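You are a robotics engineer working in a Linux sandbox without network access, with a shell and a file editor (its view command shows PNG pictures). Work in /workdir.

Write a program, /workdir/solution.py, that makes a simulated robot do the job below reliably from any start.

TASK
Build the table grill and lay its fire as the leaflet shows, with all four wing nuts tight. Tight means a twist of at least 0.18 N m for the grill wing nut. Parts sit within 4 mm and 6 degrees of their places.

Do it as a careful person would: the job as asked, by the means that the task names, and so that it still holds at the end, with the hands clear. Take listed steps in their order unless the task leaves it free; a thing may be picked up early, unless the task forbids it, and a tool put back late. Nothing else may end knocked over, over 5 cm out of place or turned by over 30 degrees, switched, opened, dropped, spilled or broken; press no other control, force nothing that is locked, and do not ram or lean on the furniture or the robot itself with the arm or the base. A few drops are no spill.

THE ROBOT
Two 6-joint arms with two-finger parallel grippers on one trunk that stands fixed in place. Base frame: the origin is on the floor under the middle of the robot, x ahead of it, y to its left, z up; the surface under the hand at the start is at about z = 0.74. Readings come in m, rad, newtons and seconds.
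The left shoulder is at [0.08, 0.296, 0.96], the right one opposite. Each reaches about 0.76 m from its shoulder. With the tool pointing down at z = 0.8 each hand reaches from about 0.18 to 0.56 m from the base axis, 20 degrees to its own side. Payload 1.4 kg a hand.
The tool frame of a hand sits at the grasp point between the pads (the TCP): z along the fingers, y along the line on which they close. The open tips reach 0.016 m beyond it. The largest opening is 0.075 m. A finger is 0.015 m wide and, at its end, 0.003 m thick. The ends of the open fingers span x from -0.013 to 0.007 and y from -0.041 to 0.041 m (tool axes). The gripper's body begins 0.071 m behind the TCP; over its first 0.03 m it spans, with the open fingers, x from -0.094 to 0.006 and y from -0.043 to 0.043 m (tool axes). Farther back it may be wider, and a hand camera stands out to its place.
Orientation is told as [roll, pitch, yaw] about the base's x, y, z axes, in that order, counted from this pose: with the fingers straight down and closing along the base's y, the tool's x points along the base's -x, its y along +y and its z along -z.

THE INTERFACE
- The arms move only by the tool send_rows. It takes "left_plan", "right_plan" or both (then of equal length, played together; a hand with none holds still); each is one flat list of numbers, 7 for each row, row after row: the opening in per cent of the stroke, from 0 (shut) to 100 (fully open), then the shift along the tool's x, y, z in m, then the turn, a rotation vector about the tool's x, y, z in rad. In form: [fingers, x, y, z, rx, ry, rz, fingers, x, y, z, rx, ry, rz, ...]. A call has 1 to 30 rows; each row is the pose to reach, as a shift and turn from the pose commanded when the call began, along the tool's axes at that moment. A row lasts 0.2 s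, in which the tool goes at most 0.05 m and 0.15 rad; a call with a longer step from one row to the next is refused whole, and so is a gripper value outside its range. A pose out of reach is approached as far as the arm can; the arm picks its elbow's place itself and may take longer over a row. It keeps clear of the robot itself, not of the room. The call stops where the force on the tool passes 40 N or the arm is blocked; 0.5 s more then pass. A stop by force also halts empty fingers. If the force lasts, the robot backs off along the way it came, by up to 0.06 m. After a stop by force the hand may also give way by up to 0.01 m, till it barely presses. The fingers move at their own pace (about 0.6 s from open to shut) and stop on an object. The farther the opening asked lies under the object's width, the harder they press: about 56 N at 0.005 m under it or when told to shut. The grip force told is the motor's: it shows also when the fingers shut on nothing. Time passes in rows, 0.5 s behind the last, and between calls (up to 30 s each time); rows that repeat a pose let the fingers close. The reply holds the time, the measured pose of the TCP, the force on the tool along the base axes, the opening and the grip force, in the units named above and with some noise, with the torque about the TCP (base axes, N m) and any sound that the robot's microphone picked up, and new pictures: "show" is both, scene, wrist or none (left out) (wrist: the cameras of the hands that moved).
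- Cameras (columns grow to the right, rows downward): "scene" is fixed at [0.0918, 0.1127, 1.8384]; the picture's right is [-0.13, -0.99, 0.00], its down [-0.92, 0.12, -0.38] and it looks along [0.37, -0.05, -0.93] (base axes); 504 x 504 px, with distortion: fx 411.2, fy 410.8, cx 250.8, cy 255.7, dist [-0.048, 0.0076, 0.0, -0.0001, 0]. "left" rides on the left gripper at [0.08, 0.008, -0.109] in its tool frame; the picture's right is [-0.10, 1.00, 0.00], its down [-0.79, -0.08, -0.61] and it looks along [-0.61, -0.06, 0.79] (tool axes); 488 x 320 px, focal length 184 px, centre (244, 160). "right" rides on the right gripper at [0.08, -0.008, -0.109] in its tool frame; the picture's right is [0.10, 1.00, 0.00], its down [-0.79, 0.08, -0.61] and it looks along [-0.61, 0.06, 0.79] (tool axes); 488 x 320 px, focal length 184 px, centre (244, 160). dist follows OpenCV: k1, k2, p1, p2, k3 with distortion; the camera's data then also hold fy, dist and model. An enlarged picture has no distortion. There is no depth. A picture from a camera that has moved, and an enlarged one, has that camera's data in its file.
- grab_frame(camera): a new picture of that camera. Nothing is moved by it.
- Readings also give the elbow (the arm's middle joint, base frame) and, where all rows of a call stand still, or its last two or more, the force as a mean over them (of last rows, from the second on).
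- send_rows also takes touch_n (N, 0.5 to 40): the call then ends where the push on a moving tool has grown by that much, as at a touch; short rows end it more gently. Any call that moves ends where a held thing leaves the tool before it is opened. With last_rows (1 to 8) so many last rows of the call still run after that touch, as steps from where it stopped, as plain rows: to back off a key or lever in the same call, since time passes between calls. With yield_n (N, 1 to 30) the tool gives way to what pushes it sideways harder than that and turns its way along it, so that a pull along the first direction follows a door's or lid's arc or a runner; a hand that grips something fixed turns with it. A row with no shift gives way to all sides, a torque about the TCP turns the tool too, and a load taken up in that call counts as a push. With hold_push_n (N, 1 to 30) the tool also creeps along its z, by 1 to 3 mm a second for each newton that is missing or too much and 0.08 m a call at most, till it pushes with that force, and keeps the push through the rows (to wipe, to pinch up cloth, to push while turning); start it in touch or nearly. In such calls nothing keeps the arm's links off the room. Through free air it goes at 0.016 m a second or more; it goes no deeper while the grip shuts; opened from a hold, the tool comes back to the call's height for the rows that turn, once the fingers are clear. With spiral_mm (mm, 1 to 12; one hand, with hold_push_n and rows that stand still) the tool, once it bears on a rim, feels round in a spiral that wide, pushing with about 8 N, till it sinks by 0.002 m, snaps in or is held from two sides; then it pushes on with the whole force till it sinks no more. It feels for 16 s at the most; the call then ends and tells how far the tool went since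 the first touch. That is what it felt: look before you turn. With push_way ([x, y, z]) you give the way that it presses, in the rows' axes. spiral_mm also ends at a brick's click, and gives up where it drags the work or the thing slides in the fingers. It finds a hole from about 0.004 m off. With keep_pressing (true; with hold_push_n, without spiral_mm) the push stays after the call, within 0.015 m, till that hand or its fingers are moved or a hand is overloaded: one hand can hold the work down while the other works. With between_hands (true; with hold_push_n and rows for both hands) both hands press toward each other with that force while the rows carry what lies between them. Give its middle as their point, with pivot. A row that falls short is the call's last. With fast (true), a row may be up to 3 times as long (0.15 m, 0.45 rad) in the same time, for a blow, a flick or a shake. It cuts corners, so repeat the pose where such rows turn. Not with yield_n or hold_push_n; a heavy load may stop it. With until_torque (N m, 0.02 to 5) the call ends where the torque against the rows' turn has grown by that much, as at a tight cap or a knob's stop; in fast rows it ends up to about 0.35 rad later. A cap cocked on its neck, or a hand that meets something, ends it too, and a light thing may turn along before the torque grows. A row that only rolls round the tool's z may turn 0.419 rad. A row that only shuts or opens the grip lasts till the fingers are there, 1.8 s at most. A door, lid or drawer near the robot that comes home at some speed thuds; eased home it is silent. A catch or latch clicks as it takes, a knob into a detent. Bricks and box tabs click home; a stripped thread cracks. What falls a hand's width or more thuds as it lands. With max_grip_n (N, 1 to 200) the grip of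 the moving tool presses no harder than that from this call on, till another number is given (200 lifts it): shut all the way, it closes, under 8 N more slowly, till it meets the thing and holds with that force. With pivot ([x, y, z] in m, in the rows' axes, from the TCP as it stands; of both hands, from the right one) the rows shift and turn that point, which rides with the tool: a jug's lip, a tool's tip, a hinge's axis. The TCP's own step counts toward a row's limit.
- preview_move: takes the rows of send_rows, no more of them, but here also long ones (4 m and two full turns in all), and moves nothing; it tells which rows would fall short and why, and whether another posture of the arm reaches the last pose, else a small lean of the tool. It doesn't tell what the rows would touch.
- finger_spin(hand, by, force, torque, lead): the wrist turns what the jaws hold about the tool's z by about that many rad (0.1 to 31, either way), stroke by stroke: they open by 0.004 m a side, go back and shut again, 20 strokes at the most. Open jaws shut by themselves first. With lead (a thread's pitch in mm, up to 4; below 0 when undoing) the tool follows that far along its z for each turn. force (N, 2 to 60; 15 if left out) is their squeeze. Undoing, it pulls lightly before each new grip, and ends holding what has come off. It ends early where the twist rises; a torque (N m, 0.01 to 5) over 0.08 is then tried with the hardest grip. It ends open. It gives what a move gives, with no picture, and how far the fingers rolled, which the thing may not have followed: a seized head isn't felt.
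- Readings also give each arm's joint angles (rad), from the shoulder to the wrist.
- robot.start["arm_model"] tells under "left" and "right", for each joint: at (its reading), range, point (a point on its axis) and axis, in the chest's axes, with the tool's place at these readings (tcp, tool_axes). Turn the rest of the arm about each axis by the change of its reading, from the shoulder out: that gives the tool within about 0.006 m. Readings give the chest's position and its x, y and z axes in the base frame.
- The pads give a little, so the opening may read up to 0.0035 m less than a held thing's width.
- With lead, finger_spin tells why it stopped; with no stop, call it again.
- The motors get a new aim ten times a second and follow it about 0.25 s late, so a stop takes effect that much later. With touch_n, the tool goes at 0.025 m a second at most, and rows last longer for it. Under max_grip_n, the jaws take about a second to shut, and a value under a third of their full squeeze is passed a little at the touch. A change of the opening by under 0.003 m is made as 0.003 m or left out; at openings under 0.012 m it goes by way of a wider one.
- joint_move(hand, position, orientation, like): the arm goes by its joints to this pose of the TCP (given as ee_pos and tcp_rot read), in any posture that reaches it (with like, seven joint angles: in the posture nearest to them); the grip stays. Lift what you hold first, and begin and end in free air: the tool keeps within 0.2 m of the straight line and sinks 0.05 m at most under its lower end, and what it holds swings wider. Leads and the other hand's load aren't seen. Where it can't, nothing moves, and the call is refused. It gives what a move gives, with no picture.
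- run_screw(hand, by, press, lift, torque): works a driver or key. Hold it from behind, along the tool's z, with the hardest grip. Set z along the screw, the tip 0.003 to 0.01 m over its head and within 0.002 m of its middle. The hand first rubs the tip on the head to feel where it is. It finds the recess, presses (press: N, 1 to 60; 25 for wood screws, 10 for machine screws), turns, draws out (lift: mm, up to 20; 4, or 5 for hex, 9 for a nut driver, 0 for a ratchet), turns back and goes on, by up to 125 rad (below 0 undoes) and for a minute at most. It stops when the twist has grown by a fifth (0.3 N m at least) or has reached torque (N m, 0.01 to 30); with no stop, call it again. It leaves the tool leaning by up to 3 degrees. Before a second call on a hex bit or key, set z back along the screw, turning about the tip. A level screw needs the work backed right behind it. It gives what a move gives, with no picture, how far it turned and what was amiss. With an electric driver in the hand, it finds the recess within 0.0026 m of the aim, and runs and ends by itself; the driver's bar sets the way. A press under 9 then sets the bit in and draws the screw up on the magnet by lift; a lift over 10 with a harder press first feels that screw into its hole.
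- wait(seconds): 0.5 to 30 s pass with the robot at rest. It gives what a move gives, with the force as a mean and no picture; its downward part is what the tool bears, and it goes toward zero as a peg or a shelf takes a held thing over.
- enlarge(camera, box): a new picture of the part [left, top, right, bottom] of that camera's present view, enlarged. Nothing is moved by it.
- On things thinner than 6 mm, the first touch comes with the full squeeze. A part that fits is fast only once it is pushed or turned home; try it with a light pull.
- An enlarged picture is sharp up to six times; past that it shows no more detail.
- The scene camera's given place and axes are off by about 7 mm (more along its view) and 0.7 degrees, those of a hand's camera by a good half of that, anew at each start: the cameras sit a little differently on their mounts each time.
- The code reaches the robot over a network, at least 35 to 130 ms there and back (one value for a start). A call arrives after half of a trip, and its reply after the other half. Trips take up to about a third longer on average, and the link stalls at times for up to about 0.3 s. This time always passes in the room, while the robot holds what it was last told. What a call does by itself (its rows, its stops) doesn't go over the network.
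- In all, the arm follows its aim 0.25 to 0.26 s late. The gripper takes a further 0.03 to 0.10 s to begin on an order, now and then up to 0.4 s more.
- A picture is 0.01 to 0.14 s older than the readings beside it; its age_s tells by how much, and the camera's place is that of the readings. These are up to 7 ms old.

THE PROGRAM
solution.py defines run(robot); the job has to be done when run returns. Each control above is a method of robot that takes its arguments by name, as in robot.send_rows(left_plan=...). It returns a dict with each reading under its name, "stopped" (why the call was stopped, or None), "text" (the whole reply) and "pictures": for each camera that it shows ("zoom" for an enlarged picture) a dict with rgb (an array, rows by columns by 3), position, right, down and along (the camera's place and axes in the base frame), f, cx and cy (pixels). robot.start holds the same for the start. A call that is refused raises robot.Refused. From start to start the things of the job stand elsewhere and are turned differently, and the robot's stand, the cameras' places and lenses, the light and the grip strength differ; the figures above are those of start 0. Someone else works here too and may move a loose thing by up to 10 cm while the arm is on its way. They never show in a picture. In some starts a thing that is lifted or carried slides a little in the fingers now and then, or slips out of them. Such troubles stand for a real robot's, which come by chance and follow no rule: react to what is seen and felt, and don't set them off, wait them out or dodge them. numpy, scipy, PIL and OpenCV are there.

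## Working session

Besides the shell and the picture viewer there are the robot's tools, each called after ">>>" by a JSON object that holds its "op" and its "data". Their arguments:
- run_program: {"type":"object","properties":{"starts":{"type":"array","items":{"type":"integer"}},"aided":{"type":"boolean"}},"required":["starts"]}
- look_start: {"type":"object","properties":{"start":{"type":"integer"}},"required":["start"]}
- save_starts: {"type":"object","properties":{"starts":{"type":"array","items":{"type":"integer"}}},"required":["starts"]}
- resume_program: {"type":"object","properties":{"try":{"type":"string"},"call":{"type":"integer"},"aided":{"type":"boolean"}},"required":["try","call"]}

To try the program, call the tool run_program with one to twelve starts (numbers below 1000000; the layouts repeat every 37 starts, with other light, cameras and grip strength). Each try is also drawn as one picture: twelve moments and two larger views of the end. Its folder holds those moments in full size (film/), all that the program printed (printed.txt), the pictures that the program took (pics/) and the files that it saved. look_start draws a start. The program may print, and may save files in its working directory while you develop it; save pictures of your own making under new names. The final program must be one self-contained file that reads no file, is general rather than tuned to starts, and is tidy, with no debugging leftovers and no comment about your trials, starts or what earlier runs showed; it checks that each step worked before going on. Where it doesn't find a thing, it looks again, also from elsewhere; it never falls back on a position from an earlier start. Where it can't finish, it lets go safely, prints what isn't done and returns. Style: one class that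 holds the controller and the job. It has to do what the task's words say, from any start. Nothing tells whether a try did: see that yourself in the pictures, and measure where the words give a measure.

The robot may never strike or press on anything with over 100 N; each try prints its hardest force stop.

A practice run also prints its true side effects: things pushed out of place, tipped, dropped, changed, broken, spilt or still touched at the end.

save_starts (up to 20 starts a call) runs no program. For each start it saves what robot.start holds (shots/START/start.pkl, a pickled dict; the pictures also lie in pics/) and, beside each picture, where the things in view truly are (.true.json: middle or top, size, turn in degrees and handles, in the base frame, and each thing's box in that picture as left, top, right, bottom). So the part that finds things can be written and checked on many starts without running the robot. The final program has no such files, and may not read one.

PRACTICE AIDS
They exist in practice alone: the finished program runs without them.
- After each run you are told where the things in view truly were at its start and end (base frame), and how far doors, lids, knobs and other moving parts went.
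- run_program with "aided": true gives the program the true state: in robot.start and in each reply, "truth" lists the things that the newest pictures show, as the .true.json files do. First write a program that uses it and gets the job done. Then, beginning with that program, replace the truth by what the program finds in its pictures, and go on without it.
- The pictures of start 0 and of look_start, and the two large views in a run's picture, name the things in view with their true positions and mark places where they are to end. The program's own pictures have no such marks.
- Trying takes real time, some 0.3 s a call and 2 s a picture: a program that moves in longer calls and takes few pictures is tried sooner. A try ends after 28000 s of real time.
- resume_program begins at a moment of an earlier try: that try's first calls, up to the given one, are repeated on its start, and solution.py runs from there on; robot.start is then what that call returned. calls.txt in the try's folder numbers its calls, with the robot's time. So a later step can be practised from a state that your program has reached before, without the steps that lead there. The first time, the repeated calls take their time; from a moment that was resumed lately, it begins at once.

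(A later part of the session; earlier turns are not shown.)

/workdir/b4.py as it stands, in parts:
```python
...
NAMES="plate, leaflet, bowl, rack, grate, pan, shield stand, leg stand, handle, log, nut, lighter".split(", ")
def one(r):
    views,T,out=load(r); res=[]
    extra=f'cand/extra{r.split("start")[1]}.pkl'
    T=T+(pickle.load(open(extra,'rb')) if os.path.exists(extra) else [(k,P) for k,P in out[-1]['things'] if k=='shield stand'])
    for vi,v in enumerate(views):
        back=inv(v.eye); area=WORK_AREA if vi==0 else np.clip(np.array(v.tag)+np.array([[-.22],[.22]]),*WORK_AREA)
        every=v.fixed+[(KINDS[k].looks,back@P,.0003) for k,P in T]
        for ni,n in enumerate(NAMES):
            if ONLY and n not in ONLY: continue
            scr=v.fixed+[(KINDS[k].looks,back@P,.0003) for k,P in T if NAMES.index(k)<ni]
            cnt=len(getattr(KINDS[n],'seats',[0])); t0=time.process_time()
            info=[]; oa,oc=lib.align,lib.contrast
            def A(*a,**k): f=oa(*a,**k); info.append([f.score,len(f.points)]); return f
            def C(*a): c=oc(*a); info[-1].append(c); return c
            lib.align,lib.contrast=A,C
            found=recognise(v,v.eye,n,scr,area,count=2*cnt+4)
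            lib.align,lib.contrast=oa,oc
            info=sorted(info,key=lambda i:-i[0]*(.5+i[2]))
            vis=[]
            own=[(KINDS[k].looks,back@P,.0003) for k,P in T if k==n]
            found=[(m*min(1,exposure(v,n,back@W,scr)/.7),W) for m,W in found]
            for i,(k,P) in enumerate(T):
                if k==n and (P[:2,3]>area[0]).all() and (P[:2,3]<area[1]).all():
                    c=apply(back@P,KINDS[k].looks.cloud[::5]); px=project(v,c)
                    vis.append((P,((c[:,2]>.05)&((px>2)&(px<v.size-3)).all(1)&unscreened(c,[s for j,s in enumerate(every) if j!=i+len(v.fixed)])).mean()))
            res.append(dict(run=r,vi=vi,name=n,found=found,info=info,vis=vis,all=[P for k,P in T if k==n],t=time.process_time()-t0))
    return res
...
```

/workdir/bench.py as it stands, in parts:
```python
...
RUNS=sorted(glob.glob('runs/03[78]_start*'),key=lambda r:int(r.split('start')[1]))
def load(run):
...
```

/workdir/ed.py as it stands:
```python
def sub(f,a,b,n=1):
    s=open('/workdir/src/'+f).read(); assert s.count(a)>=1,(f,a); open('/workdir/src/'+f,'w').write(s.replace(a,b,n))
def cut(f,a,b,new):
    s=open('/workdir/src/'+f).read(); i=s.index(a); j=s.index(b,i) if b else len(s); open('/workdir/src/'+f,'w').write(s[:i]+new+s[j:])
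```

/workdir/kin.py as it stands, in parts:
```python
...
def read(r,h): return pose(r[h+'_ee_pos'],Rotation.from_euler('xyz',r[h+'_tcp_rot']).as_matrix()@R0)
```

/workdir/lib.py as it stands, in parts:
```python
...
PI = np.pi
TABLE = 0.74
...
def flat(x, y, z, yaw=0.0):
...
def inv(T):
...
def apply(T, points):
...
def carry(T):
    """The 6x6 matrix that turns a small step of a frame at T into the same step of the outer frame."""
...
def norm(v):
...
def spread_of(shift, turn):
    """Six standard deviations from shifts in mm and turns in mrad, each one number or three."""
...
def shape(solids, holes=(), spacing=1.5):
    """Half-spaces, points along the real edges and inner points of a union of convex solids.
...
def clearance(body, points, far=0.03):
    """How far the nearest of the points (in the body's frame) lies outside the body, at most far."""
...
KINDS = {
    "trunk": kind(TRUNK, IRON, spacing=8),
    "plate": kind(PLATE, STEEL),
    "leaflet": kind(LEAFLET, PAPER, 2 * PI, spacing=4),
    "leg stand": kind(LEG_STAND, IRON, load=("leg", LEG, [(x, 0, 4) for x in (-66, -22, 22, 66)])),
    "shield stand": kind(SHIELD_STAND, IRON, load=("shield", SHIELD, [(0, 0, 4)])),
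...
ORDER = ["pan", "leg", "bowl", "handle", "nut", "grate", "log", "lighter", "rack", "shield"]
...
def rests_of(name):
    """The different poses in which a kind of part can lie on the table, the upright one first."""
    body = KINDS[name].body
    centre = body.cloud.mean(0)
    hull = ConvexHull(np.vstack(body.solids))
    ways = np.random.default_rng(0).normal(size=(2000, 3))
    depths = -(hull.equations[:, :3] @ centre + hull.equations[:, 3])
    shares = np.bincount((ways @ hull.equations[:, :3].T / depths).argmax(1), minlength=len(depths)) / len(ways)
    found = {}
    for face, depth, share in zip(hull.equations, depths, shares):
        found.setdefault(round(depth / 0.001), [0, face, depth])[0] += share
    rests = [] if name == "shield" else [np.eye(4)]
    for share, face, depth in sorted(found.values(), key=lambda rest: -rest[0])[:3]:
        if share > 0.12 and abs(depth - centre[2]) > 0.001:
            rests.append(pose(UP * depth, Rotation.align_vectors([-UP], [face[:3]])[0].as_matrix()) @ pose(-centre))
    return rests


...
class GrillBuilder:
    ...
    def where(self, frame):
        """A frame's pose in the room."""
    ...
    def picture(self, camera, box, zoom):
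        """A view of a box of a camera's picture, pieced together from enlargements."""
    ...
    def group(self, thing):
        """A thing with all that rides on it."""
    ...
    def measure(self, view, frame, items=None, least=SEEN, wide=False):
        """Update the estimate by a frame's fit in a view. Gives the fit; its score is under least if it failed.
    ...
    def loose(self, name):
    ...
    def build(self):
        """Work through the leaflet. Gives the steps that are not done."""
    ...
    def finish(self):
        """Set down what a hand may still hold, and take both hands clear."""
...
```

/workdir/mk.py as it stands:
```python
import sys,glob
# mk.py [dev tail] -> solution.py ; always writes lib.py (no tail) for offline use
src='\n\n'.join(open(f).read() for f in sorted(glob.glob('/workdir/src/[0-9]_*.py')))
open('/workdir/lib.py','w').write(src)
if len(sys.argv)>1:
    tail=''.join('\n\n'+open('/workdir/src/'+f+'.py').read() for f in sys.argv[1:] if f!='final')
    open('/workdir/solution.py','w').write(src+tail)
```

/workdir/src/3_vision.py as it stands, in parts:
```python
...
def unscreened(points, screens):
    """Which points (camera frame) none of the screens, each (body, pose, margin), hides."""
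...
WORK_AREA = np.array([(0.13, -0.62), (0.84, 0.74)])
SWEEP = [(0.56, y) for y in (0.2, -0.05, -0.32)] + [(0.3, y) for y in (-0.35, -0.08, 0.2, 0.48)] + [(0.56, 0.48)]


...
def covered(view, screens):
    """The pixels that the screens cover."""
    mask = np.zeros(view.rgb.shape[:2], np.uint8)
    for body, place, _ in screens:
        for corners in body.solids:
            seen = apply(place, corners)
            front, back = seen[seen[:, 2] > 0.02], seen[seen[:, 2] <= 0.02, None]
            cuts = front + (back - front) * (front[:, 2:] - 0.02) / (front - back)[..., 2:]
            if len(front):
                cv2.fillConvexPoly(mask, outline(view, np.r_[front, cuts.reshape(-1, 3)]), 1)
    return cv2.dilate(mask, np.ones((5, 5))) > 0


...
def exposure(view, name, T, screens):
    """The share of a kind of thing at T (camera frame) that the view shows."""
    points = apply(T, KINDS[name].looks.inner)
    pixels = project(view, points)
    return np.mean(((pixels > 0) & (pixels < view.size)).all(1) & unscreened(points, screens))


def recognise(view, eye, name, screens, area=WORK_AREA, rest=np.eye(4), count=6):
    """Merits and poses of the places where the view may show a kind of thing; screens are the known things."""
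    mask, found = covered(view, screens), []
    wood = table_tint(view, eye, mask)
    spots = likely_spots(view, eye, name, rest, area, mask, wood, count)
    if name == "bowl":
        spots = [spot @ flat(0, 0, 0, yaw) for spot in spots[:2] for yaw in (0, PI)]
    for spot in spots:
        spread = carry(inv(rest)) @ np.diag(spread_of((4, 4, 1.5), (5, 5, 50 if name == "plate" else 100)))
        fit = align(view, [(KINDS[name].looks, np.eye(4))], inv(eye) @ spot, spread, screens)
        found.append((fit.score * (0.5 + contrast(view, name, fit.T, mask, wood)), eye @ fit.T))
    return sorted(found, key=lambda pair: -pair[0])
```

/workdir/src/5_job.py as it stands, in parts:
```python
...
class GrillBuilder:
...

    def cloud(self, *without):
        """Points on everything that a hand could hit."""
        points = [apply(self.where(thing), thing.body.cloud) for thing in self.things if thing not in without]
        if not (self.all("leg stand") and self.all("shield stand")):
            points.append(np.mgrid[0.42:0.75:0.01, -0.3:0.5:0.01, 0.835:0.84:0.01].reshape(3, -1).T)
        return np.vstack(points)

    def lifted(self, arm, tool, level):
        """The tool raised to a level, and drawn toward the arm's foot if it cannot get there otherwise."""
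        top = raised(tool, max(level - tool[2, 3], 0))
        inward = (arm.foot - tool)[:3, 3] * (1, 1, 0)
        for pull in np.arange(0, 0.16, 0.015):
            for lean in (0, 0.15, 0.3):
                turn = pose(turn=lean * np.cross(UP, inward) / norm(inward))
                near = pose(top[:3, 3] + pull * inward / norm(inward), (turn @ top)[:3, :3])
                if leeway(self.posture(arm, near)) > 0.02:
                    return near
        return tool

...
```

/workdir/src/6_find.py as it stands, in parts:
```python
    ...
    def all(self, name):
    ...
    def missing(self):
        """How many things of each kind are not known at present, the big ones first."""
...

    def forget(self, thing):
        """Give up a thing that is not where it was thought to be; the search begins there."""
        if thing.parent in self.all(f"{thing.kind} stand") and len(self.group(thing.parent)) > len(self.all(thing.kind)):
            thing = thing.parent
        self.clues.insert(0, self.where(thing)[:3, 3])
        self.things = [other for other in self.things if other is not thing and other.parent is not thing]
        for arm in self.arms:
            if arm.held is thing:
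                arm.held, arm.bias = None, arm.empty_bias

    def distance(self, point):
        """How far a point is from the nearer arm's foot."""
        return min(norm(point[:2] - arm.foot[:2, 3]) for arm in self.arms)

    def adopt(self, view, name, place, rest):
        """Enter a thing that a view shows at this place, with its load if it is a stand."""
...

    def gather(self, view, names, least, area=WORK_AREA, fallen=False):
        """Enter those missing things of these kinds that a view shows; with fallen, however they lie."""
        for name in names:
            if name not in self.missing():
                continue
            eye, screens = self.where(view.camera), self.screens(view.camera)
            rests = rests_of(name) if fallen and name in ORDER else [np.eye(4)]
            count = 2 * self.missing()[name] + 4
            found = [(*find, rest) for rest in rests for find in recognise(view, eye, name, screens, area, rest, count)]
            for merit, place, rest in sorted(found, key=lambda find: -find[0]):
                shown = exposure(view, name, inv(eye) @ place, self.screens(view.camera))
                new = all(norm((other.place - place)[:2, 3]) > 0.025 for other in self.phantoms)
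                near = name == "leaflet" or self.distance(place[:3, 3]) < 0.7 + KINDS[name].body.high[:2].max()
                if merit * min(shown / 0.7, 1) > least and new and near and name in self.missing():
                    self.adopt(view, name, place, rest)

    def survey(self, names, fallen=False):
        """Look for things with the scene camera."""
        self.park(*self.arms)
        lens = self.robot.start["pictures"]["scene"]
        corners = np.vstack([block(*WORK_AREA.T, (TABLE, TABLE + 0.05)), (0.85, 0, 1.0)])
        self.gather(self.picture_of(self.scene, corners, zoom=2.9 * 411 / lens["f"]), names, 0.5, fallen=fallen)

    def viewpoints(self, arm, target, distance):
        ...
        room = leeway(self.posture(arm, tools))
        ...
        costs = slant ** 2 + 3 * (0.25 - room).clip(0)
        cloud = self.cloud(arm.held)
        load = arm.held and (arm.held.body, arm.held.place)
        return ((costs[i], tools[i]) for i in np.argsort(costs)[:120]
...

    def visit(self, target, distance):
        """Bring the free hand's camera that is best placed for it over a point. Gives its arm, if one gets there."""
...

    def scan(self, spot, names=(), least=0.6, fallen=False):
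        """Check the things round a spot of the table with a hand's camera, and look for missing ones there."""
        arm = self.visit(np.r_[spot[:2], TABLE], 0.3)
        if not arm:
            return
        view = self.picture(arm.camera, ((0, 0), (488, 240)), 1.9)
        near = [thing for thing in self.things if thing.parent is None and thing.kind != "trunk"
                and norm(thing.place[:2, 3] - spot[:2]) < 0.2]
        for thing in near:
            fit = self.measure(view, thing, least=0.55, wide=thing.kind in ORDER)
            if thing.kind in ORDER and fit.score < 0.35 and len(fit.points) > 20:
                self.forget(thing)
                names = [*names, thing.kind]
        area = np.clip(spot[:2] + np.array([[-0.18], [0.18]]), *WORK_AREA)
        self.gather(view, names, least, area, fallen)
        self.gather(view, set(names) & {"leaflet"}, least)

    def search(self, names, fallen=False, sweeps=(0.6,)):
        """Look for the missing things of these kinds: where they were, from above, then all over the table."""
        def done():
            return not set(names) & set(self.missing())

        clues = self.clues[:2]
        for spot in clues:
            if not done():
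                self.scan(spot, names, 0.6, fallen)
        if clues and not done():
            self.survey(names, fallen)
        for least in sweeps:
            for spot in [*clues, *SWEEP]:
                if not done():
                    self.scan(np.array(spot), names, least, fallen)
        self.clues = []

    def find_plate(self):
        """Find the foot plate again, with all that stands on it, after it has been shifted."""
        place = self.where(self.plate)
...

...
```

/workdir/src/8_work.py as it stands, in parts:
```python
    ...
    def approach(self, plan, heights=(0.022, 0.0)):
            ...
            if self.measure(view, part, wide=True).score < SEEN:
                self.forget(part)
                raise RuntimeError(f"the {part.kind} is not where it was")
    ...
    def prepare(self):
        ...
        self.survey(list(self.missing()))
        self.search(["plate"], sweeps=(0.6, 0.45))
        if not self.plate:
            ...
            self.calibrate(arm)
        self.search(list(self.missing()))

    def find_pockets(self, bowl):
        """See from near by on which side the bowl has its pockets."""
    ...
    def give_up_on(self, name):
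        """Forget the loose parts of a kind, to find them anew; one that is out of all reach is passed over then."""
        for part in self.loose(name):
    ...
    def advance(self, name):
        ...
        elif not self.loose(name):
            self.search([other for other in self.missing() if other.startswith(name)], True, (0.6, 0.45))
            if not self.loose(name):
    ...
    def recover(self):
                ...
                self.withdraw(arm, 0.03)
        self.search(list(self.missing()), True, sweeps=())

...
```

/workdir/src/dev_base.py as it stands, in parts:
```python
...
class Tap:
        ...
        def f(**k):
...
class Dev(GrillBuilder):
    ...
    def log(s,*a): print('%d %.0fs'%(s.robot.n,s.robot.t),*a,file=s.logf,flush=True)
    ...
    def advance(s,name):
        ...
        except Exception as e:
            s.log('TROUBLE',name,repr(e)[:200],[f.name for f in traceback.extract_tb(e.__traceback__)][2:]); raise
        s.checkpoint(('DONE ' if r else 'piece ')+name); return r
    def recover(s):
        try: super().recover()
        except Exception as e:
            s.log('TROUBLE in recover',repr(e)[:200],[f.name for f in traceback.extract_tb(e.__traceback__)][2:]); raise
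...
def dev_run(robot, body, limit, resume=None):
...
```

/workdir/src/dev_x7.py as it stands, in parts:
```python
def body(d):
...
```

View /workdir/v/b.jpg

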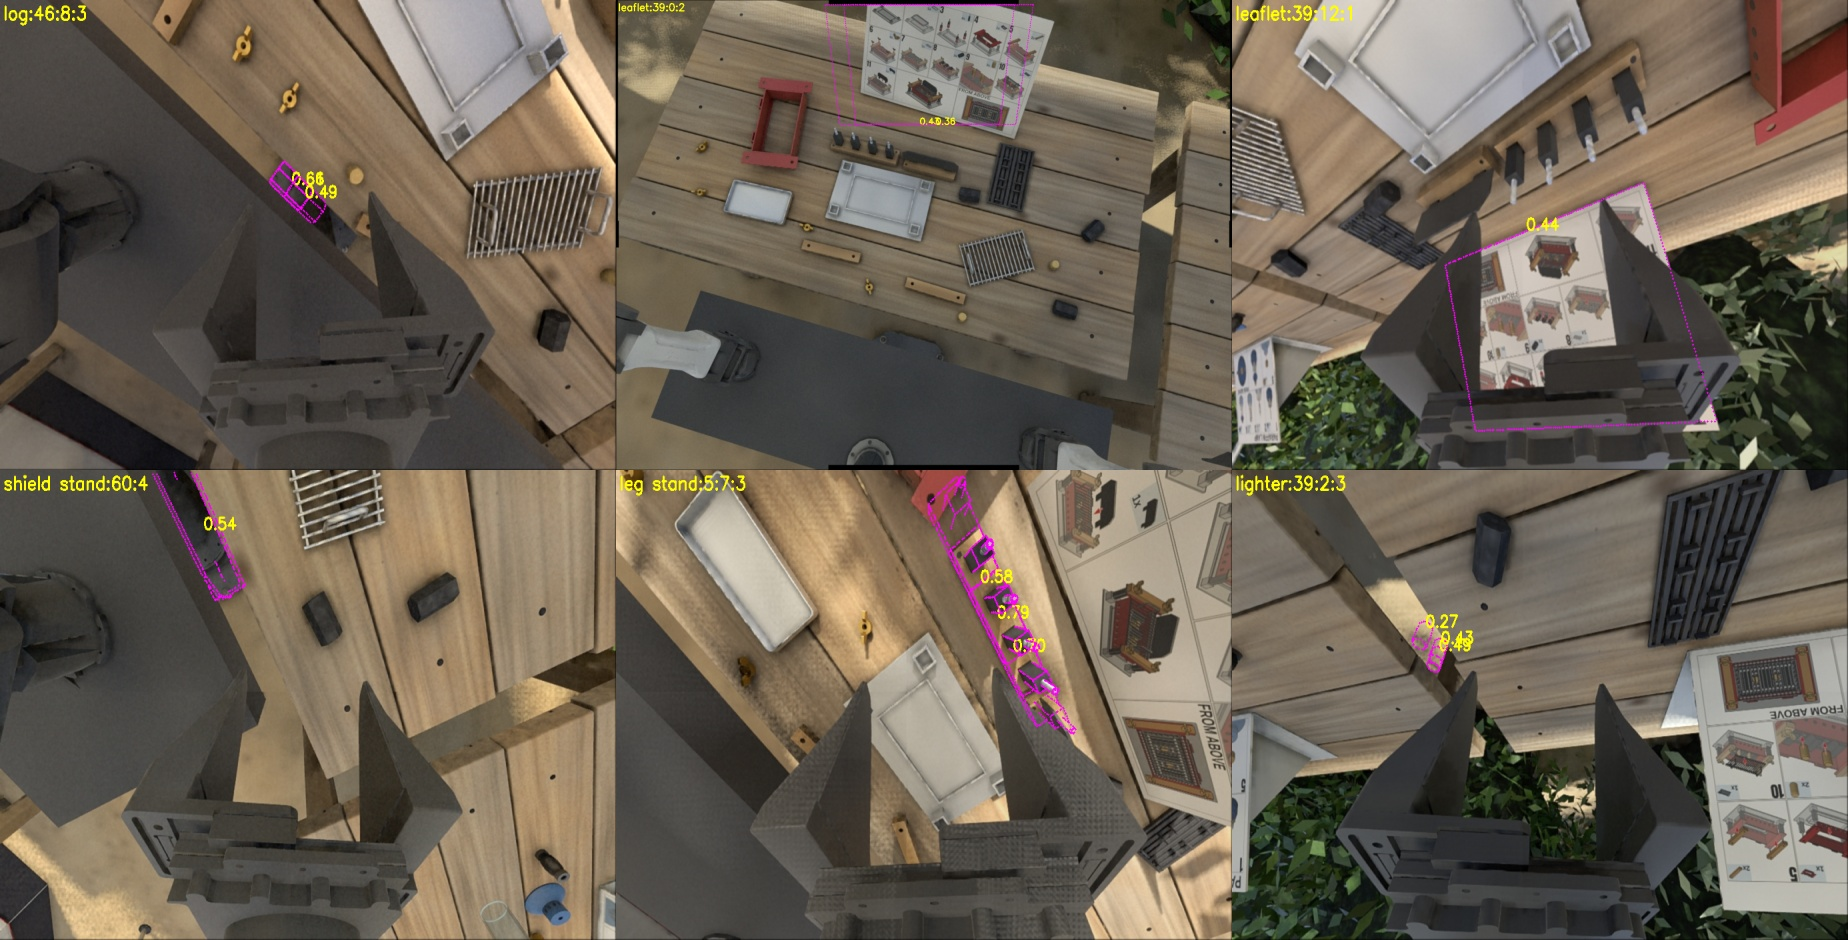

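```bash
cd /workdir; python3 - <<'EOF'
from ed import *
sub('3_vision.py','''    """The pixels that the screens cover."""
    mask = np.zeros(view.rgb.shape[:2], np.uint8)''','''    """The pixels that the screens cover, or that are blank."""
    mask = np.uint8(view.rgb.max(2) < 1)''')
sub('3_vision.py','''    if name == "bowl":
        spots = [spot @ flat(0, 0, 0, yaw) for spot in spots[:2] for yaw in (0, PI)]
''','''    if name in LOOKALIKES and rest[2, 2] > 0.99:
        spots = [spot @ other for spot in spots[:3] for other in (np.eye(4), *LOOKALIKES[name])]
''')
sub('3_vision.py','''SWEEP = [(0.56, y) for y in (0.2, -0.05, -0.32)] + [(0.3, y) for y in (-0.35, -0.08, 0.2, 0.48)] + [(0.56, 0.48)]
''','''SWEEP = np.array([(0.6, -0.1), (0.6, -0.36), (0.42, -0.36), (0.25, -0.36), (0.25, -0.1), (0.42, -0.1),
                  (0.42, 0.18), (0.25, 0.18), (0.25, 0.46), (0.42, 0.46), (0.6, 0.46), (0.6, 0.18)])
LOOKALIKES = {"bowl": [flat(0, 0, 0, PI)], "leg stand": [flat(0.044, 0, 0), flat(-0.044, 0, 0)]}
''')
sub('3_vision.py','''    """The share of a kind of thing at T (camera frame) that the view shows."""''','''    """Whether the view shows enough of a kind of thing at T (camera frame) to know it by (0 to 1)."""''')
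sub('3_vision.py','''    return np.mean(((pixels > 0) & (pixels < view.size)).all(1) & unscreened(points, screens))
''','''    share = np.mean(((pixels > 0) & (pixels < view.size)).all(1) & unscreened(points, screens))
    return min(share / (0.35 if name == "leaflet" else 0.7), 1)
''')
cut('6_find.py','    def forget(','    def distance(','''    def forget(self, thing):
        """Give up a thing that is not where it was thought to be; the search begins there."""
        stand = thing.parent in self.all(f"{thing.kind} stand") and thing.parent
        if stand and len(self.group(stand)) > len(self.all(thing.kind)):
            thing = stand
        if thing.parent is None:
            self.phantoms.append(thing)
        self.clues.insert(0, self.where(thing)[:2, 3])
        self.things = [other for other in self.things if other is not thing and other.parent is not thing]
        for arm in self.arms:
            if arm.held is thing:
                arm.held, arm.bias = None, arm.empty_bias

''')
cut('6_find.py','    def gather(','    def survey(','''    def gather(self, view, names, least, area=WORK_AREA, fallen=False):
        """Enter those missing things of these kinds that a view shows; with fallen, however they lie."""
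        for name in [name for name in self.missing() if name in names]:
            eye, screens, found = self.where(view.camera), self.screens(view.camera), []
            for rest in rests_of(name) if fallen and name in ORDER else [np.eye(4)]:
                for merit, place in recognise(view, eye, name, screens, area, rest, 2 * self.missing().get(name, 0) + 4):
                    errors = sum(norm((old.place - place)[:2, 3]) < 0.025 for old in self.phantoms if old.kind == name)
                    found.append((merit - 0.12 * errors, place, rest))
            for merit, place, rest in sorted(found, key=lambda find: -find[0]):
                near = name == "leaflet" or self.distance(place[:3, 3]) < 0.7 + KINDS[name].body.high[:2].max()
                if near and name in self.missing():
                    if merit * exposure(view, name, inv(eye) @ place, self.screens(view.camera)) > least:
                        self.adopt(view, name, place, rest)

''')
sub('6_find.py','names, 0.5, fallen=fallen)','names, 0.55, fallen=fallen)')
cut('6_find.py','    def scan(','    def find_plate(','''    def scan(self, spot, names=(), least=0.6, fallen=False):
        """Check the things round a spot of the table with a hand's camera, and look for missing ones there."""
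        arm = self.visit(np.r_[spot[:2], TABLE], 0.32)
        if not arm:
            return
        view = self.picture(arm.camera, ((0, 0), (488, 300)), 1.9)
        near = [thing for thing in self.things if thing.parent is None and thing.kind not in ("trunk", "leaflet")
                and norm(thing.place[:2, 3] - spot[:2]) < 0.2]
        for thing in near:
            fit = self.measure(view, thing, least=0.55, wide=True)
            shown = exposure(view, thing.kind, fit.T, self.screens(view.camera, self.group(thing)))
            if fit.score < 0.42 and shown == 1 and all(part.seat is None for part in self.group(thing)):
                self.forget(thing)
                names = [*names, thing.kind]
        self.gather(view, set(names) & {"leaflet"}, least)
        self.gather(view, names, least, np.clip(spot[:2] + np.array([[-0.22], [0.22]]), *WORK_AREA), fallen)

    def search(self, names, fallen=False, sweeps=1):
        """Look for the missing things of these kinds: where they were, from above, then all over the table."""
        def done():
            return not set(names) & set(self.missing())

        clues = self.clues[:2]
        for spot in clues:
            if not done():
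                self.scan(spot, names, 0.6, fallen)
        if clues and not done():
            self.survey(names, fallen)
        for least, shift in [(0.6, (0, 0)), (0.47, (0.05, 0.1))][:sweeps]:
            spots = [*clues, *SWEEP] + np.array(shift)
            for spot in spots[np.argsort(norm(spots - clues[0]))] if clues else spots:
                if not done():
                    self.scan(spot, names, least, fallen)
        self.clues = []

''')
sub('8_work.py','self.search(["plate"], sweeps=(0.6, 0.45))','self.search(["plate"], sweeps=2)')
sub('8_work.py','''        self.search(list(self.missing()))

''','''        for stand in self.all("leg stand") + self.all("shield stand"):
            self.scan(stand.place[:2, 3], list(self.missing()))
        self.search(list(self.missing()))

''')
sub('8_work.py','True, (0.6, 0.45))','True, 2)')
sub('8_work.py','True, sweeps=())','True, sweeps=0)')
cut('8_work.py','        """Forget the loose parts of a kind, to find them anew','            self.forget(part)','''        """Forget the loose parts of a kind, to find them anew."""
        for part in self.loose(name):
''')
s=open('b4.py').read(); s=s.replace('min(1,exposure(v,n,back@W,scr)/.7)','exposure(v,n,back@W,scr)'); open('b4.py','w').write(s)
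EOF
python3 mk.py; export OMP_NUM_THREADS=1 OPENBLAS_NUM_THREADS=1; time ONLY="leaflet,leg stand" timeout 570 python3 b4.py; python3 b5.py; python3 - <<'EOF'
from bench import *
R=pickle.load(open('cand/all.pkl','rb'))
for r in RUNS:
    S=r.split('start')[1]
    for n in('leaflet','leg stand'):
        S+=' | '
        for x in R:
            if x['run']==r and x['name']==n and x['found']:
                m,W=max(x['found'],key=lambda f:f[0])
                if m>.5: S+=' %d:%.2f(%d)'%(x['vi'],m,1000*min([norm((W-P)[:2,3]) for P in x['all']],default=0))
    print(S)
EOF
```

```text
leaflet S 11 0.5s T: 0.00@16.0 0.67@60.0 0.68@49.0 0.70@19.0 med 0.72  F: 0.78@39.0(9000 n299) 0.59@16.0(89 n391) 0.58@4.0(86 n446) 0.57@4.0(91 n510)
leaflet H 0 0.3s T:  med 0.00  F: 0.81@39.12(9000 n85) 0.74@39.12(9000 n87) 0.69@50.12(167 n75) 0.66@4.6(119 n73)
leg stand S 12 1.7s T: 0.00@4.0 0.00@5.0 0.59@46.0 0.69@60.0 med 0.71  F: 0.72@17.0(39 n193) 0.65@50.0(46 n267) 0.65@49.0(49 n244) 0.64@49.0(49 n244)
leg stand H 23 0.6s T: 0.54@24.12 0.57@24.1 0.58@20.1 0.59@24.7 med 0.64  F: 0.70@5.7(42 n346) 0.70@16.6(42 n426) 0.70@5.7(42 n345) 0.66@60.6(43 n397)
4 |  0:0.84(10) 1:0.64(29) 6:0.66(119) 7:0.57(84) 9:0.59(506) 12:0.54(36) |  11:0.74(0) 12:0.63(0)
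5 |  0:0.82(9) 1:0.92(33) 3:0.54(489) 6:0.64(191) 7:0.82(35) 9:0.51(418) |  1:0.70(1) 7:0.80(1) 12:0.86(1)
16 |  0:0.59(89) 1:0.50(47) 9:0.52(558) |  0:0.75(6) 6:0.86(5) 7:0.73(4) 12:0.69(2)
17 |  0:0.76(7) 9:0.50(517) 12:0.51(185) |  0:0.72(39) 11:0.71(1) 12:0.67(0)
19 |  0:0.70(4) 1:0.55(64) 7:0.57(115) 10:0.53(334) |  0:0.75(4) 11:0.73(1) 12:0.64(0)
20 |  0:0.72(5) 1:0.57(173) 3:0.56(425) 4:0.58(592) 8:0.53(537) 9:0.52(701) 10:0.53(489) 12:0.51(74) |  0:0.71(6) 1:0.58(1) 6:0.61(1) 7:0.64(1) 12:0.61(0)
24 |  0:0.77(10) 1:0.73(5) 6:0.53(307) 7:0.54(119) 10:0.55(355) 12:0.70(56) |  0:0.74(7) 1:0.57(10) 7:0.59(2) 12:0.54(2)
39 |  0:0.78(0) 6:0.62(0) 12:0.81(0) |  0:0.73(7) 11:0.74(0) 12:0.75(0)
46 |  0:0.80(11) 6:0.64(361) |  0:0.59(9) 11:0.65(0) 12:0.59(0)
49 |  0:0.68(15) 1:0.56(157) 3:0.52(469) 4:0.55(641) 6:0.59(244) |  0:0.71(7) 1:0.79(5) 7:0.65(0) 12:0.60(3)
50 |  0:0.72(4) 5:0.53(558) 12:0.79(5) |  0:0.73(3) 1:0.66(49) 11:0.76(0) 12:0.69(0)
60 |  0:0.67(5) 1:0.78(32) 2:0.51(220) 3:0.54(542) 9:0.59(671) 12:0.67(16) |  0:0.69(4) 1:0.61(3) 6:0.76(1) 7:0.66(0) 12:0.62(0)
real	1m20.909s
user	2m37.020s
sys	0m1.221s
```

```bash
cd /workdir; python3 - <<'EOF'
from ed import *
sub('3_vision.py','''        spread = carry(inv(rest)) @ np.diag(spread_of((4, 4, 1.5), (5, 5, 50 if name == "plate" else 100)))
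''','''        spread = spread_of((4, 35 if name == "leaflet" else 4, 1.5), (5, 5, 50 if name == "plate" else 100))
        spread = carry(inv(rest)) @ np.diag(spread)
''')
sub('3_vision.py','0.35 if name == "leaflet" else 0.7','0.45 if name == "leaflet" else 0.7')
cut('5_job.py','    def cloud(','    def lifted(','''    def cloud(self, *without):
        """Points on the known things."""
        return np.vstack([apply(self.where(thing), thing.body.cloud) for thing in self.things if thing not in without])

    def hazards(self, arm):
        """Points that a travelling hand keeps clear of; it stays high while a tall thing is not yet found."""
        ceiling = np.mgrid[0.42:0.75:0.01, -0.3:0.5:0.01, 0.835:0.84:0.01].reshape(3, -1).T
        return np.r_[self.cloud(arm.held), ceiling[:0] if self.all("leg stand") and self.all("shield stand") else ceiling]

''')
sub('5_job.py','cloud = self.cloud(arm.held)\n        load','cloud = self.hazards(arm)\n        load')
sub('6_find.py','cloud = self.cloud(arm.held)\n        load','cloud = self.hazards(arm)\n        load')
sub('6_find.py','''                near = name == "leaflet" or self.distance(place[:3, 3]) < 0.7 + KINDS[name].body.high[:2].max()
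                if near and name in self.missing():
                    if merit * exposure(view, name, inv(eye) @ place, self.screens(view.camera)) > least:
                        self.adopt(view, name, place, rest)
''','''                body = KINDS[name].body
                if merit > least and name in self.missing():
                    near = self.distance(place[:3, 3]) < 0.7 + body.high[:2].max()
                    free = clearance(body, apply(inv(place), self.cloud())) > -0.005
                    shown = exposure(view, name, inv(eye) @ place, self.screens(view.camera))
                    if near and free and merit * shown > least:
                        self.adopt(view, name, place, rest)
''')
s=open('b4.py').read(); s=s.replace('exposure(v,n,back@W,scr),W)','exposure(v,n,back@W,scr)*(clearance(KINDS[n].body,apply(inv(W),np.vstack([apply(P,KINDS[k].body.cloud) for k,P in T if NAMES.index(k)<ni]+[np.zeros((1,3))])))>-.005),W)'); open('b4.py','w').write(s)
open('b7.py','w').write('''from bench import *
R=pickle.load(open('cand/all.pkl','rb'))
for r in RUNS:
    S=r.split('start')[1]
    for n in dict.fromkeys(x['name'] for x in R):
        S+=' | '
        for x in R:
            if x['run']==r and x['name']==n and x['found']:
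                m,W=max(x['found'],key=lambda f:f[0])
                if m>.55: S+=' %d:%.2f(%d)'%(x['vi'],m,1000*min([norm((W-P)[:2,3]) for P in x['all']],default=0))
    print(S)
''')
EOF
python3 mk.py; export OMP_NUM_THREADS=1 OPENBLAS_NUM_THREADS=1; time ONLY="leaflet,leg stand" timeout 570 python3 b4.py; python3 b7.py
```

```text
4 |  0:0.83(10) 9:0.56(509) 12:0.81(5) |  11:0.74(0) 12:0.63(0)
5 |  1:0.89(33) 7:0.83(35) |  1:0.70(1) 7:0.80(1) 12:0.86(1)
16 |  0:0.84(9) |  0:0.75(6) 6:0.86(5) 7:0.73(4) 12:0.69(2)
17 |  0:0.76(7) |  0:0.70(5) 11:0.71(1) 12:0.67(0)
19 |  0:0.80(12) 1:0.73(26) |  0:0.75(4) 11:0.73(1) 12:0.64(0)
20 |  0:0.74(1) 1:0.63(9) 4:0.58(605) |  0:0.71(6) 1:0.58(1) 6:0.61(1) 7:0.64(1) 12:0.61(0)
24 |  0:0.78(10) 1:0.68(4) 12:0.55(11) |  0:0.74(7) 1:0.57(10) 7:0.59(2)
39 |  0:0.76(0) 6:0.65(0) 12:0.68(0) |  0:0.73(7) 11:0.74(0) 12:0.75(0)
46 |  0:0.80(11) 6:0.67(370) 11:0.63(15) |  0:0.59(9) 11:0.65(0) 12:0.59(0)
49 |  0:0.73(7) 6:0.60(247) |  0:0.71(7) 1:0.79(5) 7:0.65(0) 12:0.60(3)
50 |  0:0.78(10) 11:0.63(6) 12:0.72(5) |  0:0.73(3) 1:0.66(49) 11:0.76(0) 12:0.69(0)
60 |  0:0.70(7) 1:0.81(4) 2:0.60(238) 9:0.59(671) 12:0.69(15) |  0:0.69(4) 1:0.61(3) 6:0.76(1) 7:0.66(0) 12:0.62(0)
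real	1m20.483s
user	2m36.197s
sys	0m1.279s
```

```bash
cd /workdir; python3 - <<'EOF'
from ed import *
sub('3_vision.py','35 if name == "leaflet"','10 if name == "leaflet"')
sub('3_vision.py','''LOOKALIKES = {"bowl": [flat(0, 0, 0, PI)], "leg stand": [flat(0.044, 0, 0), flat(-0.044, 0, 0)]}''','''LOOKALIKES = {"bowl": [flat(0, 0, 0, PI)], "leg stand": [flat(x, 0, 0) for x in (0.044, -0.044)],
              "leaflet": [flat(0, y, 0) for y in (0.045, -0.045, 0.09, -0.09)]}''')
EOF
python3 mk.py; export OMP_NUM_THREADS=1 OPENBLAS_NUM_THREADS=1; time ONLY="leaflet" timeout 570 python3 b4.py; python3 b7.py
```

```text
4 |  0:0.84(10) 1:0.64(29) 9:0.57(502)
5 |  0:0.92(4) 1:0.93(33) 6:0.66(191) 7:0.83(35)
16 |  0:0.85(9)
17 |  0:0.78(7) 5:0.56(543) 11:0.57(14)
19 |  0:0.78(13) 1:0.58(28) 12:0.84(25)
20 |  0:0.77(2) 1:0.90(11) 4:0.58(589) 10:0.56(522)
24 |  0:0.79(9) 1:0.72(5) 12:0.56(55)
39 |  0:0.78(0) 6:0.61(0) 12:0.74(0)
46 |  0:0.79(11) 6:0.64(366)
49 |  0:0.70(15) 6:0.59(145) 9:0.57(649)
50 |  0:0.72(4) 11:0.58(11)
60 |  0:0.70(14) 1:0.79(5) 3:0.58(542)
real	0m50.219s
user	1m36.526s
sys	0m0.937s
```

```bash
cd /workdir; python3 - <<'EOF'
from ed import *
sub('6_find.py','''thing.kind not in ("trunk", "leaflet")''','''thing.kind not in ("trunk", "leaflet")''')
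sub('6_find.py','''if fit.score < 0.42 and shown == 1 and all(part.seat is None for part in self.group(thing)):''','''if fit.score < 0.42 and shown == 1 and thing is not self.plate:''')
sub('dev_base.py','''            s.log('TROUBLE',name,repr(e)[:200],[f.name for f in traceback.extract_tb(e.__traceback__)][2:]); raise
''','''            s.log('TROUBLE',name,repr(e)[:200],[f.name for f in traceback.extract_tb(e.__traceback__)][2:])
            s.nt=getattr(s,'nt',0)+1
            if s.nt>getattr(s,'most',7): raise TimeoutError('too many troubles')
            raise
''')
EOF
cat > src/dev_x8.py <<'EOF'
def body(d):
    d.nt=0; d.log('LEFT',d.build()); d.finish()
def run(robot): dev_run(robot,body,5400)
EOF
python3 mk.py dev_base dev_show dev_x8; python3 -c "import solution"; cp -r src /tmp/src_bak_$(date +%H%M)
```

```text
(no output)
```

>>> {"op": "run_program", "data": {"starts": [0,2,7,8], "aided": true}}

```text
start 0: the program ran to its end; ended at 1372 s after 1637 calls; force stops 0; side effects: tb nut3 is still touched; picture: runs/039_start0/film.png
truly, at the start (base frame, m): grill foot plate middle [0.464, 0.054, 0.752], turned 90.0 degrees; ash pan middle [0.373, 0.306, 0.748], turned -151.0 degrees; grill leg middle [0.585, 0.231, 0.789], turned -90.0 degrees; grill leg middle [0.585, 0.187, 0.789], turned -90.0 degrees; grill leg middle [0.585, 0.143, 0.789], turned -90.0 degrees; grill leg middle [0.585, 0.099, 0.789], turned -90.0 degrees; fire bowl middle [0.59, 0.388, 0.762], turned 98.0 degrees; grill handle middle [0.304, -0.079, 0.747], turned 16.0 degrees; grill handle middle [0.262, 0.161, 0.747], turned 0.0 degrees; charcoal grate middle [0.587, -0.216, 0.747], turned -79.0 degrees; charcoal log middle [0.278, -0.306, 0.754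], turned -96.0 degrees; charcoal log middle [0.357, -0.362, 0.754], turned 96.0 degrees; charcoal log middle [0.436, -0.35, 0.754], turned 157.0 degrees; wood-wool firelighter middle [0.292, -0.183, 0.755], turned 140.0 degrees; wood-wool firelighter middle [0.3, -0.243, 0.755], turned -170.0 degrees; cooking rack middle [0.423, -0.176, 0.759], turned -103.0 degrees
truly, at the end (base frame, m): grill foot plate middle [0.464, 0.054, 0.752], turned 90.0 degrees; ash pan middle [0.464, 0.054, 0.754], turned 90.0 degrees; grill leg middle [0.519, -0.046, 0.791], turned 88.0 degrees; grill leg middle [0.409, -0.046, 0.791], turned 178.0 degrees; grill leg middle [0.518, 0.154, 0.791], turned -90.0 degrees; grill leg middle [0.409, 0.154, 0.791], turned -180.0 degrees; fire bowl middle [0.463, 0.054, 0.788], turned -90.0 degrees; grill handle middle [0.464, -0.046, 0.818], turned -90.0 degrees; grill handle middle [0.463, 0.153, 0.818], turned 90.0 degrees; charcoal grate middle [0.587, -0.216, 0.747], turned -79.0 degrees; charcoal log middle [0.278, -0.306, 0.754], turned -96.0 degrees; charcoal log middle [0.357, -0.362, 0.754], turned 96.0 degrees; charcoal log middle [0.436, -0.35, 0.754], turned 157.0 degrees; wood-wool firelighter middle [0.292, -0.183, 0.755], turned 140.0 degrees; wood-wool firelighter middle [0.3, -0.243, 0.755], turned -170.0 degrees; cooking rack middle [0.423, -0.176, 0.759], turned -103.0 degrees
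Trouble: the pan slipped out of the fingers
Trouble: the left arm cannot reach its aim
Trouble: a wing nut was lost from sight
Trouble: a wing nut was lost from sight
Trouble: the nut does not sit in its place
Trouble: the nut does not go in
Trouble: there is no room to set the nut down
Trouble: there is no room to set the nut down
Trouble: there is no room to set the nut down
Trouble: there is no room to set the nut down
Trouble: there is no room to set the nut down
Trouble: there is no room to set the nut down
Trouble: there is no room to set the nut down
Trouble: there is no room to set the nut down
Trouble: there is no room to set the nut down
Trouble: there is no room to set the nut down

start 2: the program ran to its end; ended at 2340 s after 2013 calls; force stops 0; side effects: none; picture: runs/039_start2/film.png
truly, at the start (base frame, m): grill foot plate middle [0.476, 0.143, 0.752], turned -89.0 degrees; ash pan middle [0.392, 0.428, 0.748], turned 93.0 degrees; grill leg middle [0.585, 0.281, 0.789], turned -90.0 degrees; grill leg middle [0.585, 0.237, 0.789], turned -90.0 degrees; grill leg middle [0.585, 0.193, 0.789], turned -90.0 degrees; grill leg middle [0.585, 0.149, 0.789], turned -90.0 degrees; fire bowl middle [0.587, 0.44, 0.762], turned 9.0 degrees; grill handle middle [0.326, 0.22, 0.747], turned 2.0 degrees; grill handle middle [0.303, -0.04, 0.747], turned -1.0 degrees; charcoal grate middle [0.618, -0.157, 0.747], turned 180.0 degrees; charcoal log middle [0.34, -0.338, 0.754], turned -3.0 degrees; charcoal log middle [0.533, -0.373, 0.754], turned 56.0 degrees; charcoal log middle [0.542, -0.066, 0.754], turned 4.0 degrees; wood-wool firelighter middle [0.263, -0.113, 0.755], turned -107.0 degrees; wood-wool firelighter middle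 [0.429, -0.296, 0.755], turned -71.0 degrees; cooking rack middle [0.415, -0.163, 0.759], turned 119.0 degrees
truly, at the end (base frame, m): grill foot plate middle [0.476, 0.143, 0.752], turned -89.0 degrees; ash pan middle [0.478, 0.142, 0.754], turned 91.0 degrees; grill leg middle [0.419, 0.242, 0.791], turned 179.0 degrees; fire bowl middle [0.476, 0.142, 0.788], turned -89.0 degrees; grill handle middle [0.475, 0.242, 0.818], turned 91.0 degrees; grill handle middle [0.478, 0.042, 0.818], turned 91.0 degrees; charcoal grate middle [0.58, -0.185, 0.747], turned -95.0 degrees; charcoal log middle [0.34, -0.338, 0.754], turned -3.0 degrees; charcoal log middle [0.533, -0.373, 0.754], turned 56.0 degrees; charcoal log middle [0.542, -0.066, 0.754], turned 4.0 degrees; wood-wool firelighter middle [0.261, -0.113, 0.755], turned -104.0 degrees; wood-wool firelighter middle [0.429, -0.296, 0.755], turned -71.0 degrees; cooking rack middle [0.415, -0.163, 0.759], turned 119.0 degrees; wind shield middle [0.584, 0.045, 0.783], turned -90.0 degrees; grill wing nut middle [0.423, 0.042, 0.834], turned -33.0 degrees; grill wing nut middle [0.419, 0.242, 0.834], turned 144.0 degrees
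Trouble: the left arm cannot reach its aim
Trouble: the leg is not where it was
Trouble: the fingers missed the grate
Trouble: the grate is not where it was
Trouble: the grate is not where it was
Trouble: the grate is not found
Trouble: the grate is not found
any troubles')
                                 ^^^^^^^^^^^^^^^^^^^^^^^^^^^^^^^^^^^^^^^
TimeoutError: too many troubles

start 7: the program ran to its end; ended at 2359 s after 2250 calls; force stops 6, the hardest at 40 N; side effects: tb shield is still touched; picture: runs/039_start7/film.png
truly, at the start (base frame, m): grill foot plate middle [0.443, -0.034, 0.752], turned 110.0 degrees; ash pan middle [0.334, 0.33, 0.748], turned -90.0 degrees; grill leg middle [0.585, 0.131, 0.789], turned -90.0 degrees; grill leg middle [0.585, 0.087, 0.789], turned -90.0 degrees; grill leg middle [0.585, 0.043, 0.789], turned -90.0 degrees; grill leg middle [0.585, -0.001, 0.789], turned -90.0 degrees; fire bowl middle [0.604, 0.38, 0.762], turned -125.0 degrees; grill handle middle [0.275, 0.048, 0.747], turned -6.0 degrees; grill handle middle [0.287, -0.147, 0.747], turned 173.0 degrees; charcoal grate middle [0.693, -0.326, 0.747], turned -180.0 degrees; charcoal log middle [0.35, -0.309, 0.754], turned -179.0 degrees; charcoal log middle [0.556, -0.443, 0.754], turned 23.0 degrees; charcoal log middle [0.331, -0.456, 0.754], turned 97.0 degrees; wood-wool firelighter middle [0.365, -0.51, 0.755], turned 72.0 degrees; wood-wool firelighter middle [0.531, -0.373, 0.755], turned 95.0 degrees; cooking rack middle [0.441, -0.269, 0.759], turned -86.0 degrees
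truly, at the end (base frame, m): grill foot plate middle [0.443, -0.034, 0.752], turned 110.0 degrees; ash pan middle [0.442, -0.034, 0.754], turned -70.0 degrees; grill leg middle [0.529, -0.109, 0.791], turned -162.0 degrees; grill leg middle [0.426, -0.147, 0.791], turned -162.0 degrees; grill leg middle [0.46, 0.079, 0.791], turned -70.0 degrees; grill leg middle [0.357, 0.041, 0.791], turned -162.0 degrees; fire bowl middle [0.443, -0.034, 0.788], turned -69.0 degrees; grill handle middle [0.409, 0.06, 0.818], turned 111.0 degrees; grill handle middle [0.478, -0.128, 0.818], turned 110.0 degrees; charcoal grate middle [0.442, -0.034, 0.776], turned -70.0 degrees; charcoal log middle [0.426, 0.015, 0.788], turned 110.0 degrees; charcoal log middle [0.462, -0.083, 0.788], turned 110.0 degrees; charcoal log middle [0.442, -0.035, 0.788], turned 111.0 degrees; wood-wool firelighter middle [0.432, -0.01, 0.789], turned -170.0 degrees; wood-wool firelighter middle [0.452, -0.059, 0.789], turned -59.0 degrees; cooking rack middle [0.443, -0.034, 0.825], turned 111.0 degrees
Trouble: the fingers missed the grate
Trouble: the grate is not where it was
Trouble: the grate is not found
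Trouble: the grate is not found
Trouble: the grate is not found
Trouble: the grate is not found
Trouble: the grate is not where it was
any troubles')
                                 ^^^^^^^^^^^^^^^^^^^^^^^^^^^^^^^^^^^^^^^
TimeoutError: too many troubles

start 8: the program ran to its end; ended at 782 s after 1001 calls; force stops 0; side effects: none; picture: runs/039_start8/film.png
truly, at the start (base frame, m): grill foot plate middle [0.491, 0.065, 0.752], turned -98.0 degrees; ash pan middle [0.378, 0.516, 0.748], turned -111.0 degrees; grill leg middle [0.635, 0.181, 0.789], turned -90.0 degrees; grill leg middle [0.635, 0.137, 0.789], turned -90.0 degrees; grill leg middle [0.635, 0.093, 0.789], turned -90.0 degrees; grill leg middle [0.635, 0.049, 0.789], turned -90.0 degrees; fire bowl middle [0.547, 0.343, 0.762], turned -94.0 degrees; grill handle middle [0.326, -0.107, 0.747], turned 9.0 degrees; grill handle middle [0.464, -0.118, 0.747], turned 94.0 degrees; charcoal grate middle [0.657, -0.25, 0.747], turned -117.0 degrees; charcoal log middle [0.335, -0.415, 0.754], turned 76.0 degrees; charcoal log middle [0.578, -0.393, 0.754], turned -43.0 degrees; charcoal log middle [0.411, -0.411, 0.754], turned -172.0 degrees; wood-wool firelighter middle [0.321, -0.31, 0.755], turned 145.0 degrees; wood-wool firelighter middle [0.496, -0.368, 0.755], turned 125.0 degrees; cooking rack middle [0.418, -0.252, 0.759], turned 92.0 degrees
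truly, at the end (base frame, m): grill foot plate middle [0.491, 0.065, 0.752], turned -98.0 degrees; ash pan middle [0.491, 0.065, 0.754], turned 83.0 degrees; grill leg middle [0.532, -0.041, 0.791], turned -97.0 degrees; grill leg middle [0.559, 0.157, 0.791], turned -8.0 degrees; grill leg middle [0.45, 0.171, 0.791], turned -8.0 degrees; grill leg middle [0.423, -0.027, 0.791], turned -98.0 degrees; fire bowl middle [0.491, 0.065, 0.788], turned -98.0 degrees; grill handle middle [0.505, 0.163, 0.818], turned 82.0 degrees; grill handle middle [0.478, -0.033, 0.818], turned 82.0 degrees; charcoal grate middle [0.657, -0.25, 0.747], turned -117.0 degrees; charcoal log middle [0.335, -0.415, 0.754], turned 76.0 degrees; charcoal log middle [0.578, -0.393, 0.754], turned -43.0 degrees; charcoal log middle [0.411, -0.411, 0.754], turned -172.0 degrees; wood-wool firelighter middle [0.321, -0.31, 0.755], turned 145.0 degrees; wood-wool firelighter middle [0.496, -0.368, 0.755], turned 125.0 degrees; cooking rack middle [0.418, -0.252, 0.759], turned 92.0 degrees
Trouble: the pan does not go in
Trouble: the right arm cannot reach its aim
Trouble: the right arm cannot reach its aim
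Trouble: the right arm cannot reach its aim
Trouble: the right arm cannot reach its aim
Trouble: the right arm cannot reach its aim
Trouble: the right arm cannot reach its aim
any troubles')
                                 ^^^^^^^^^^^^^^^^^^^^^^^^^^^^^^^^^^^^^^^
TimeoutError: too many troubles
```

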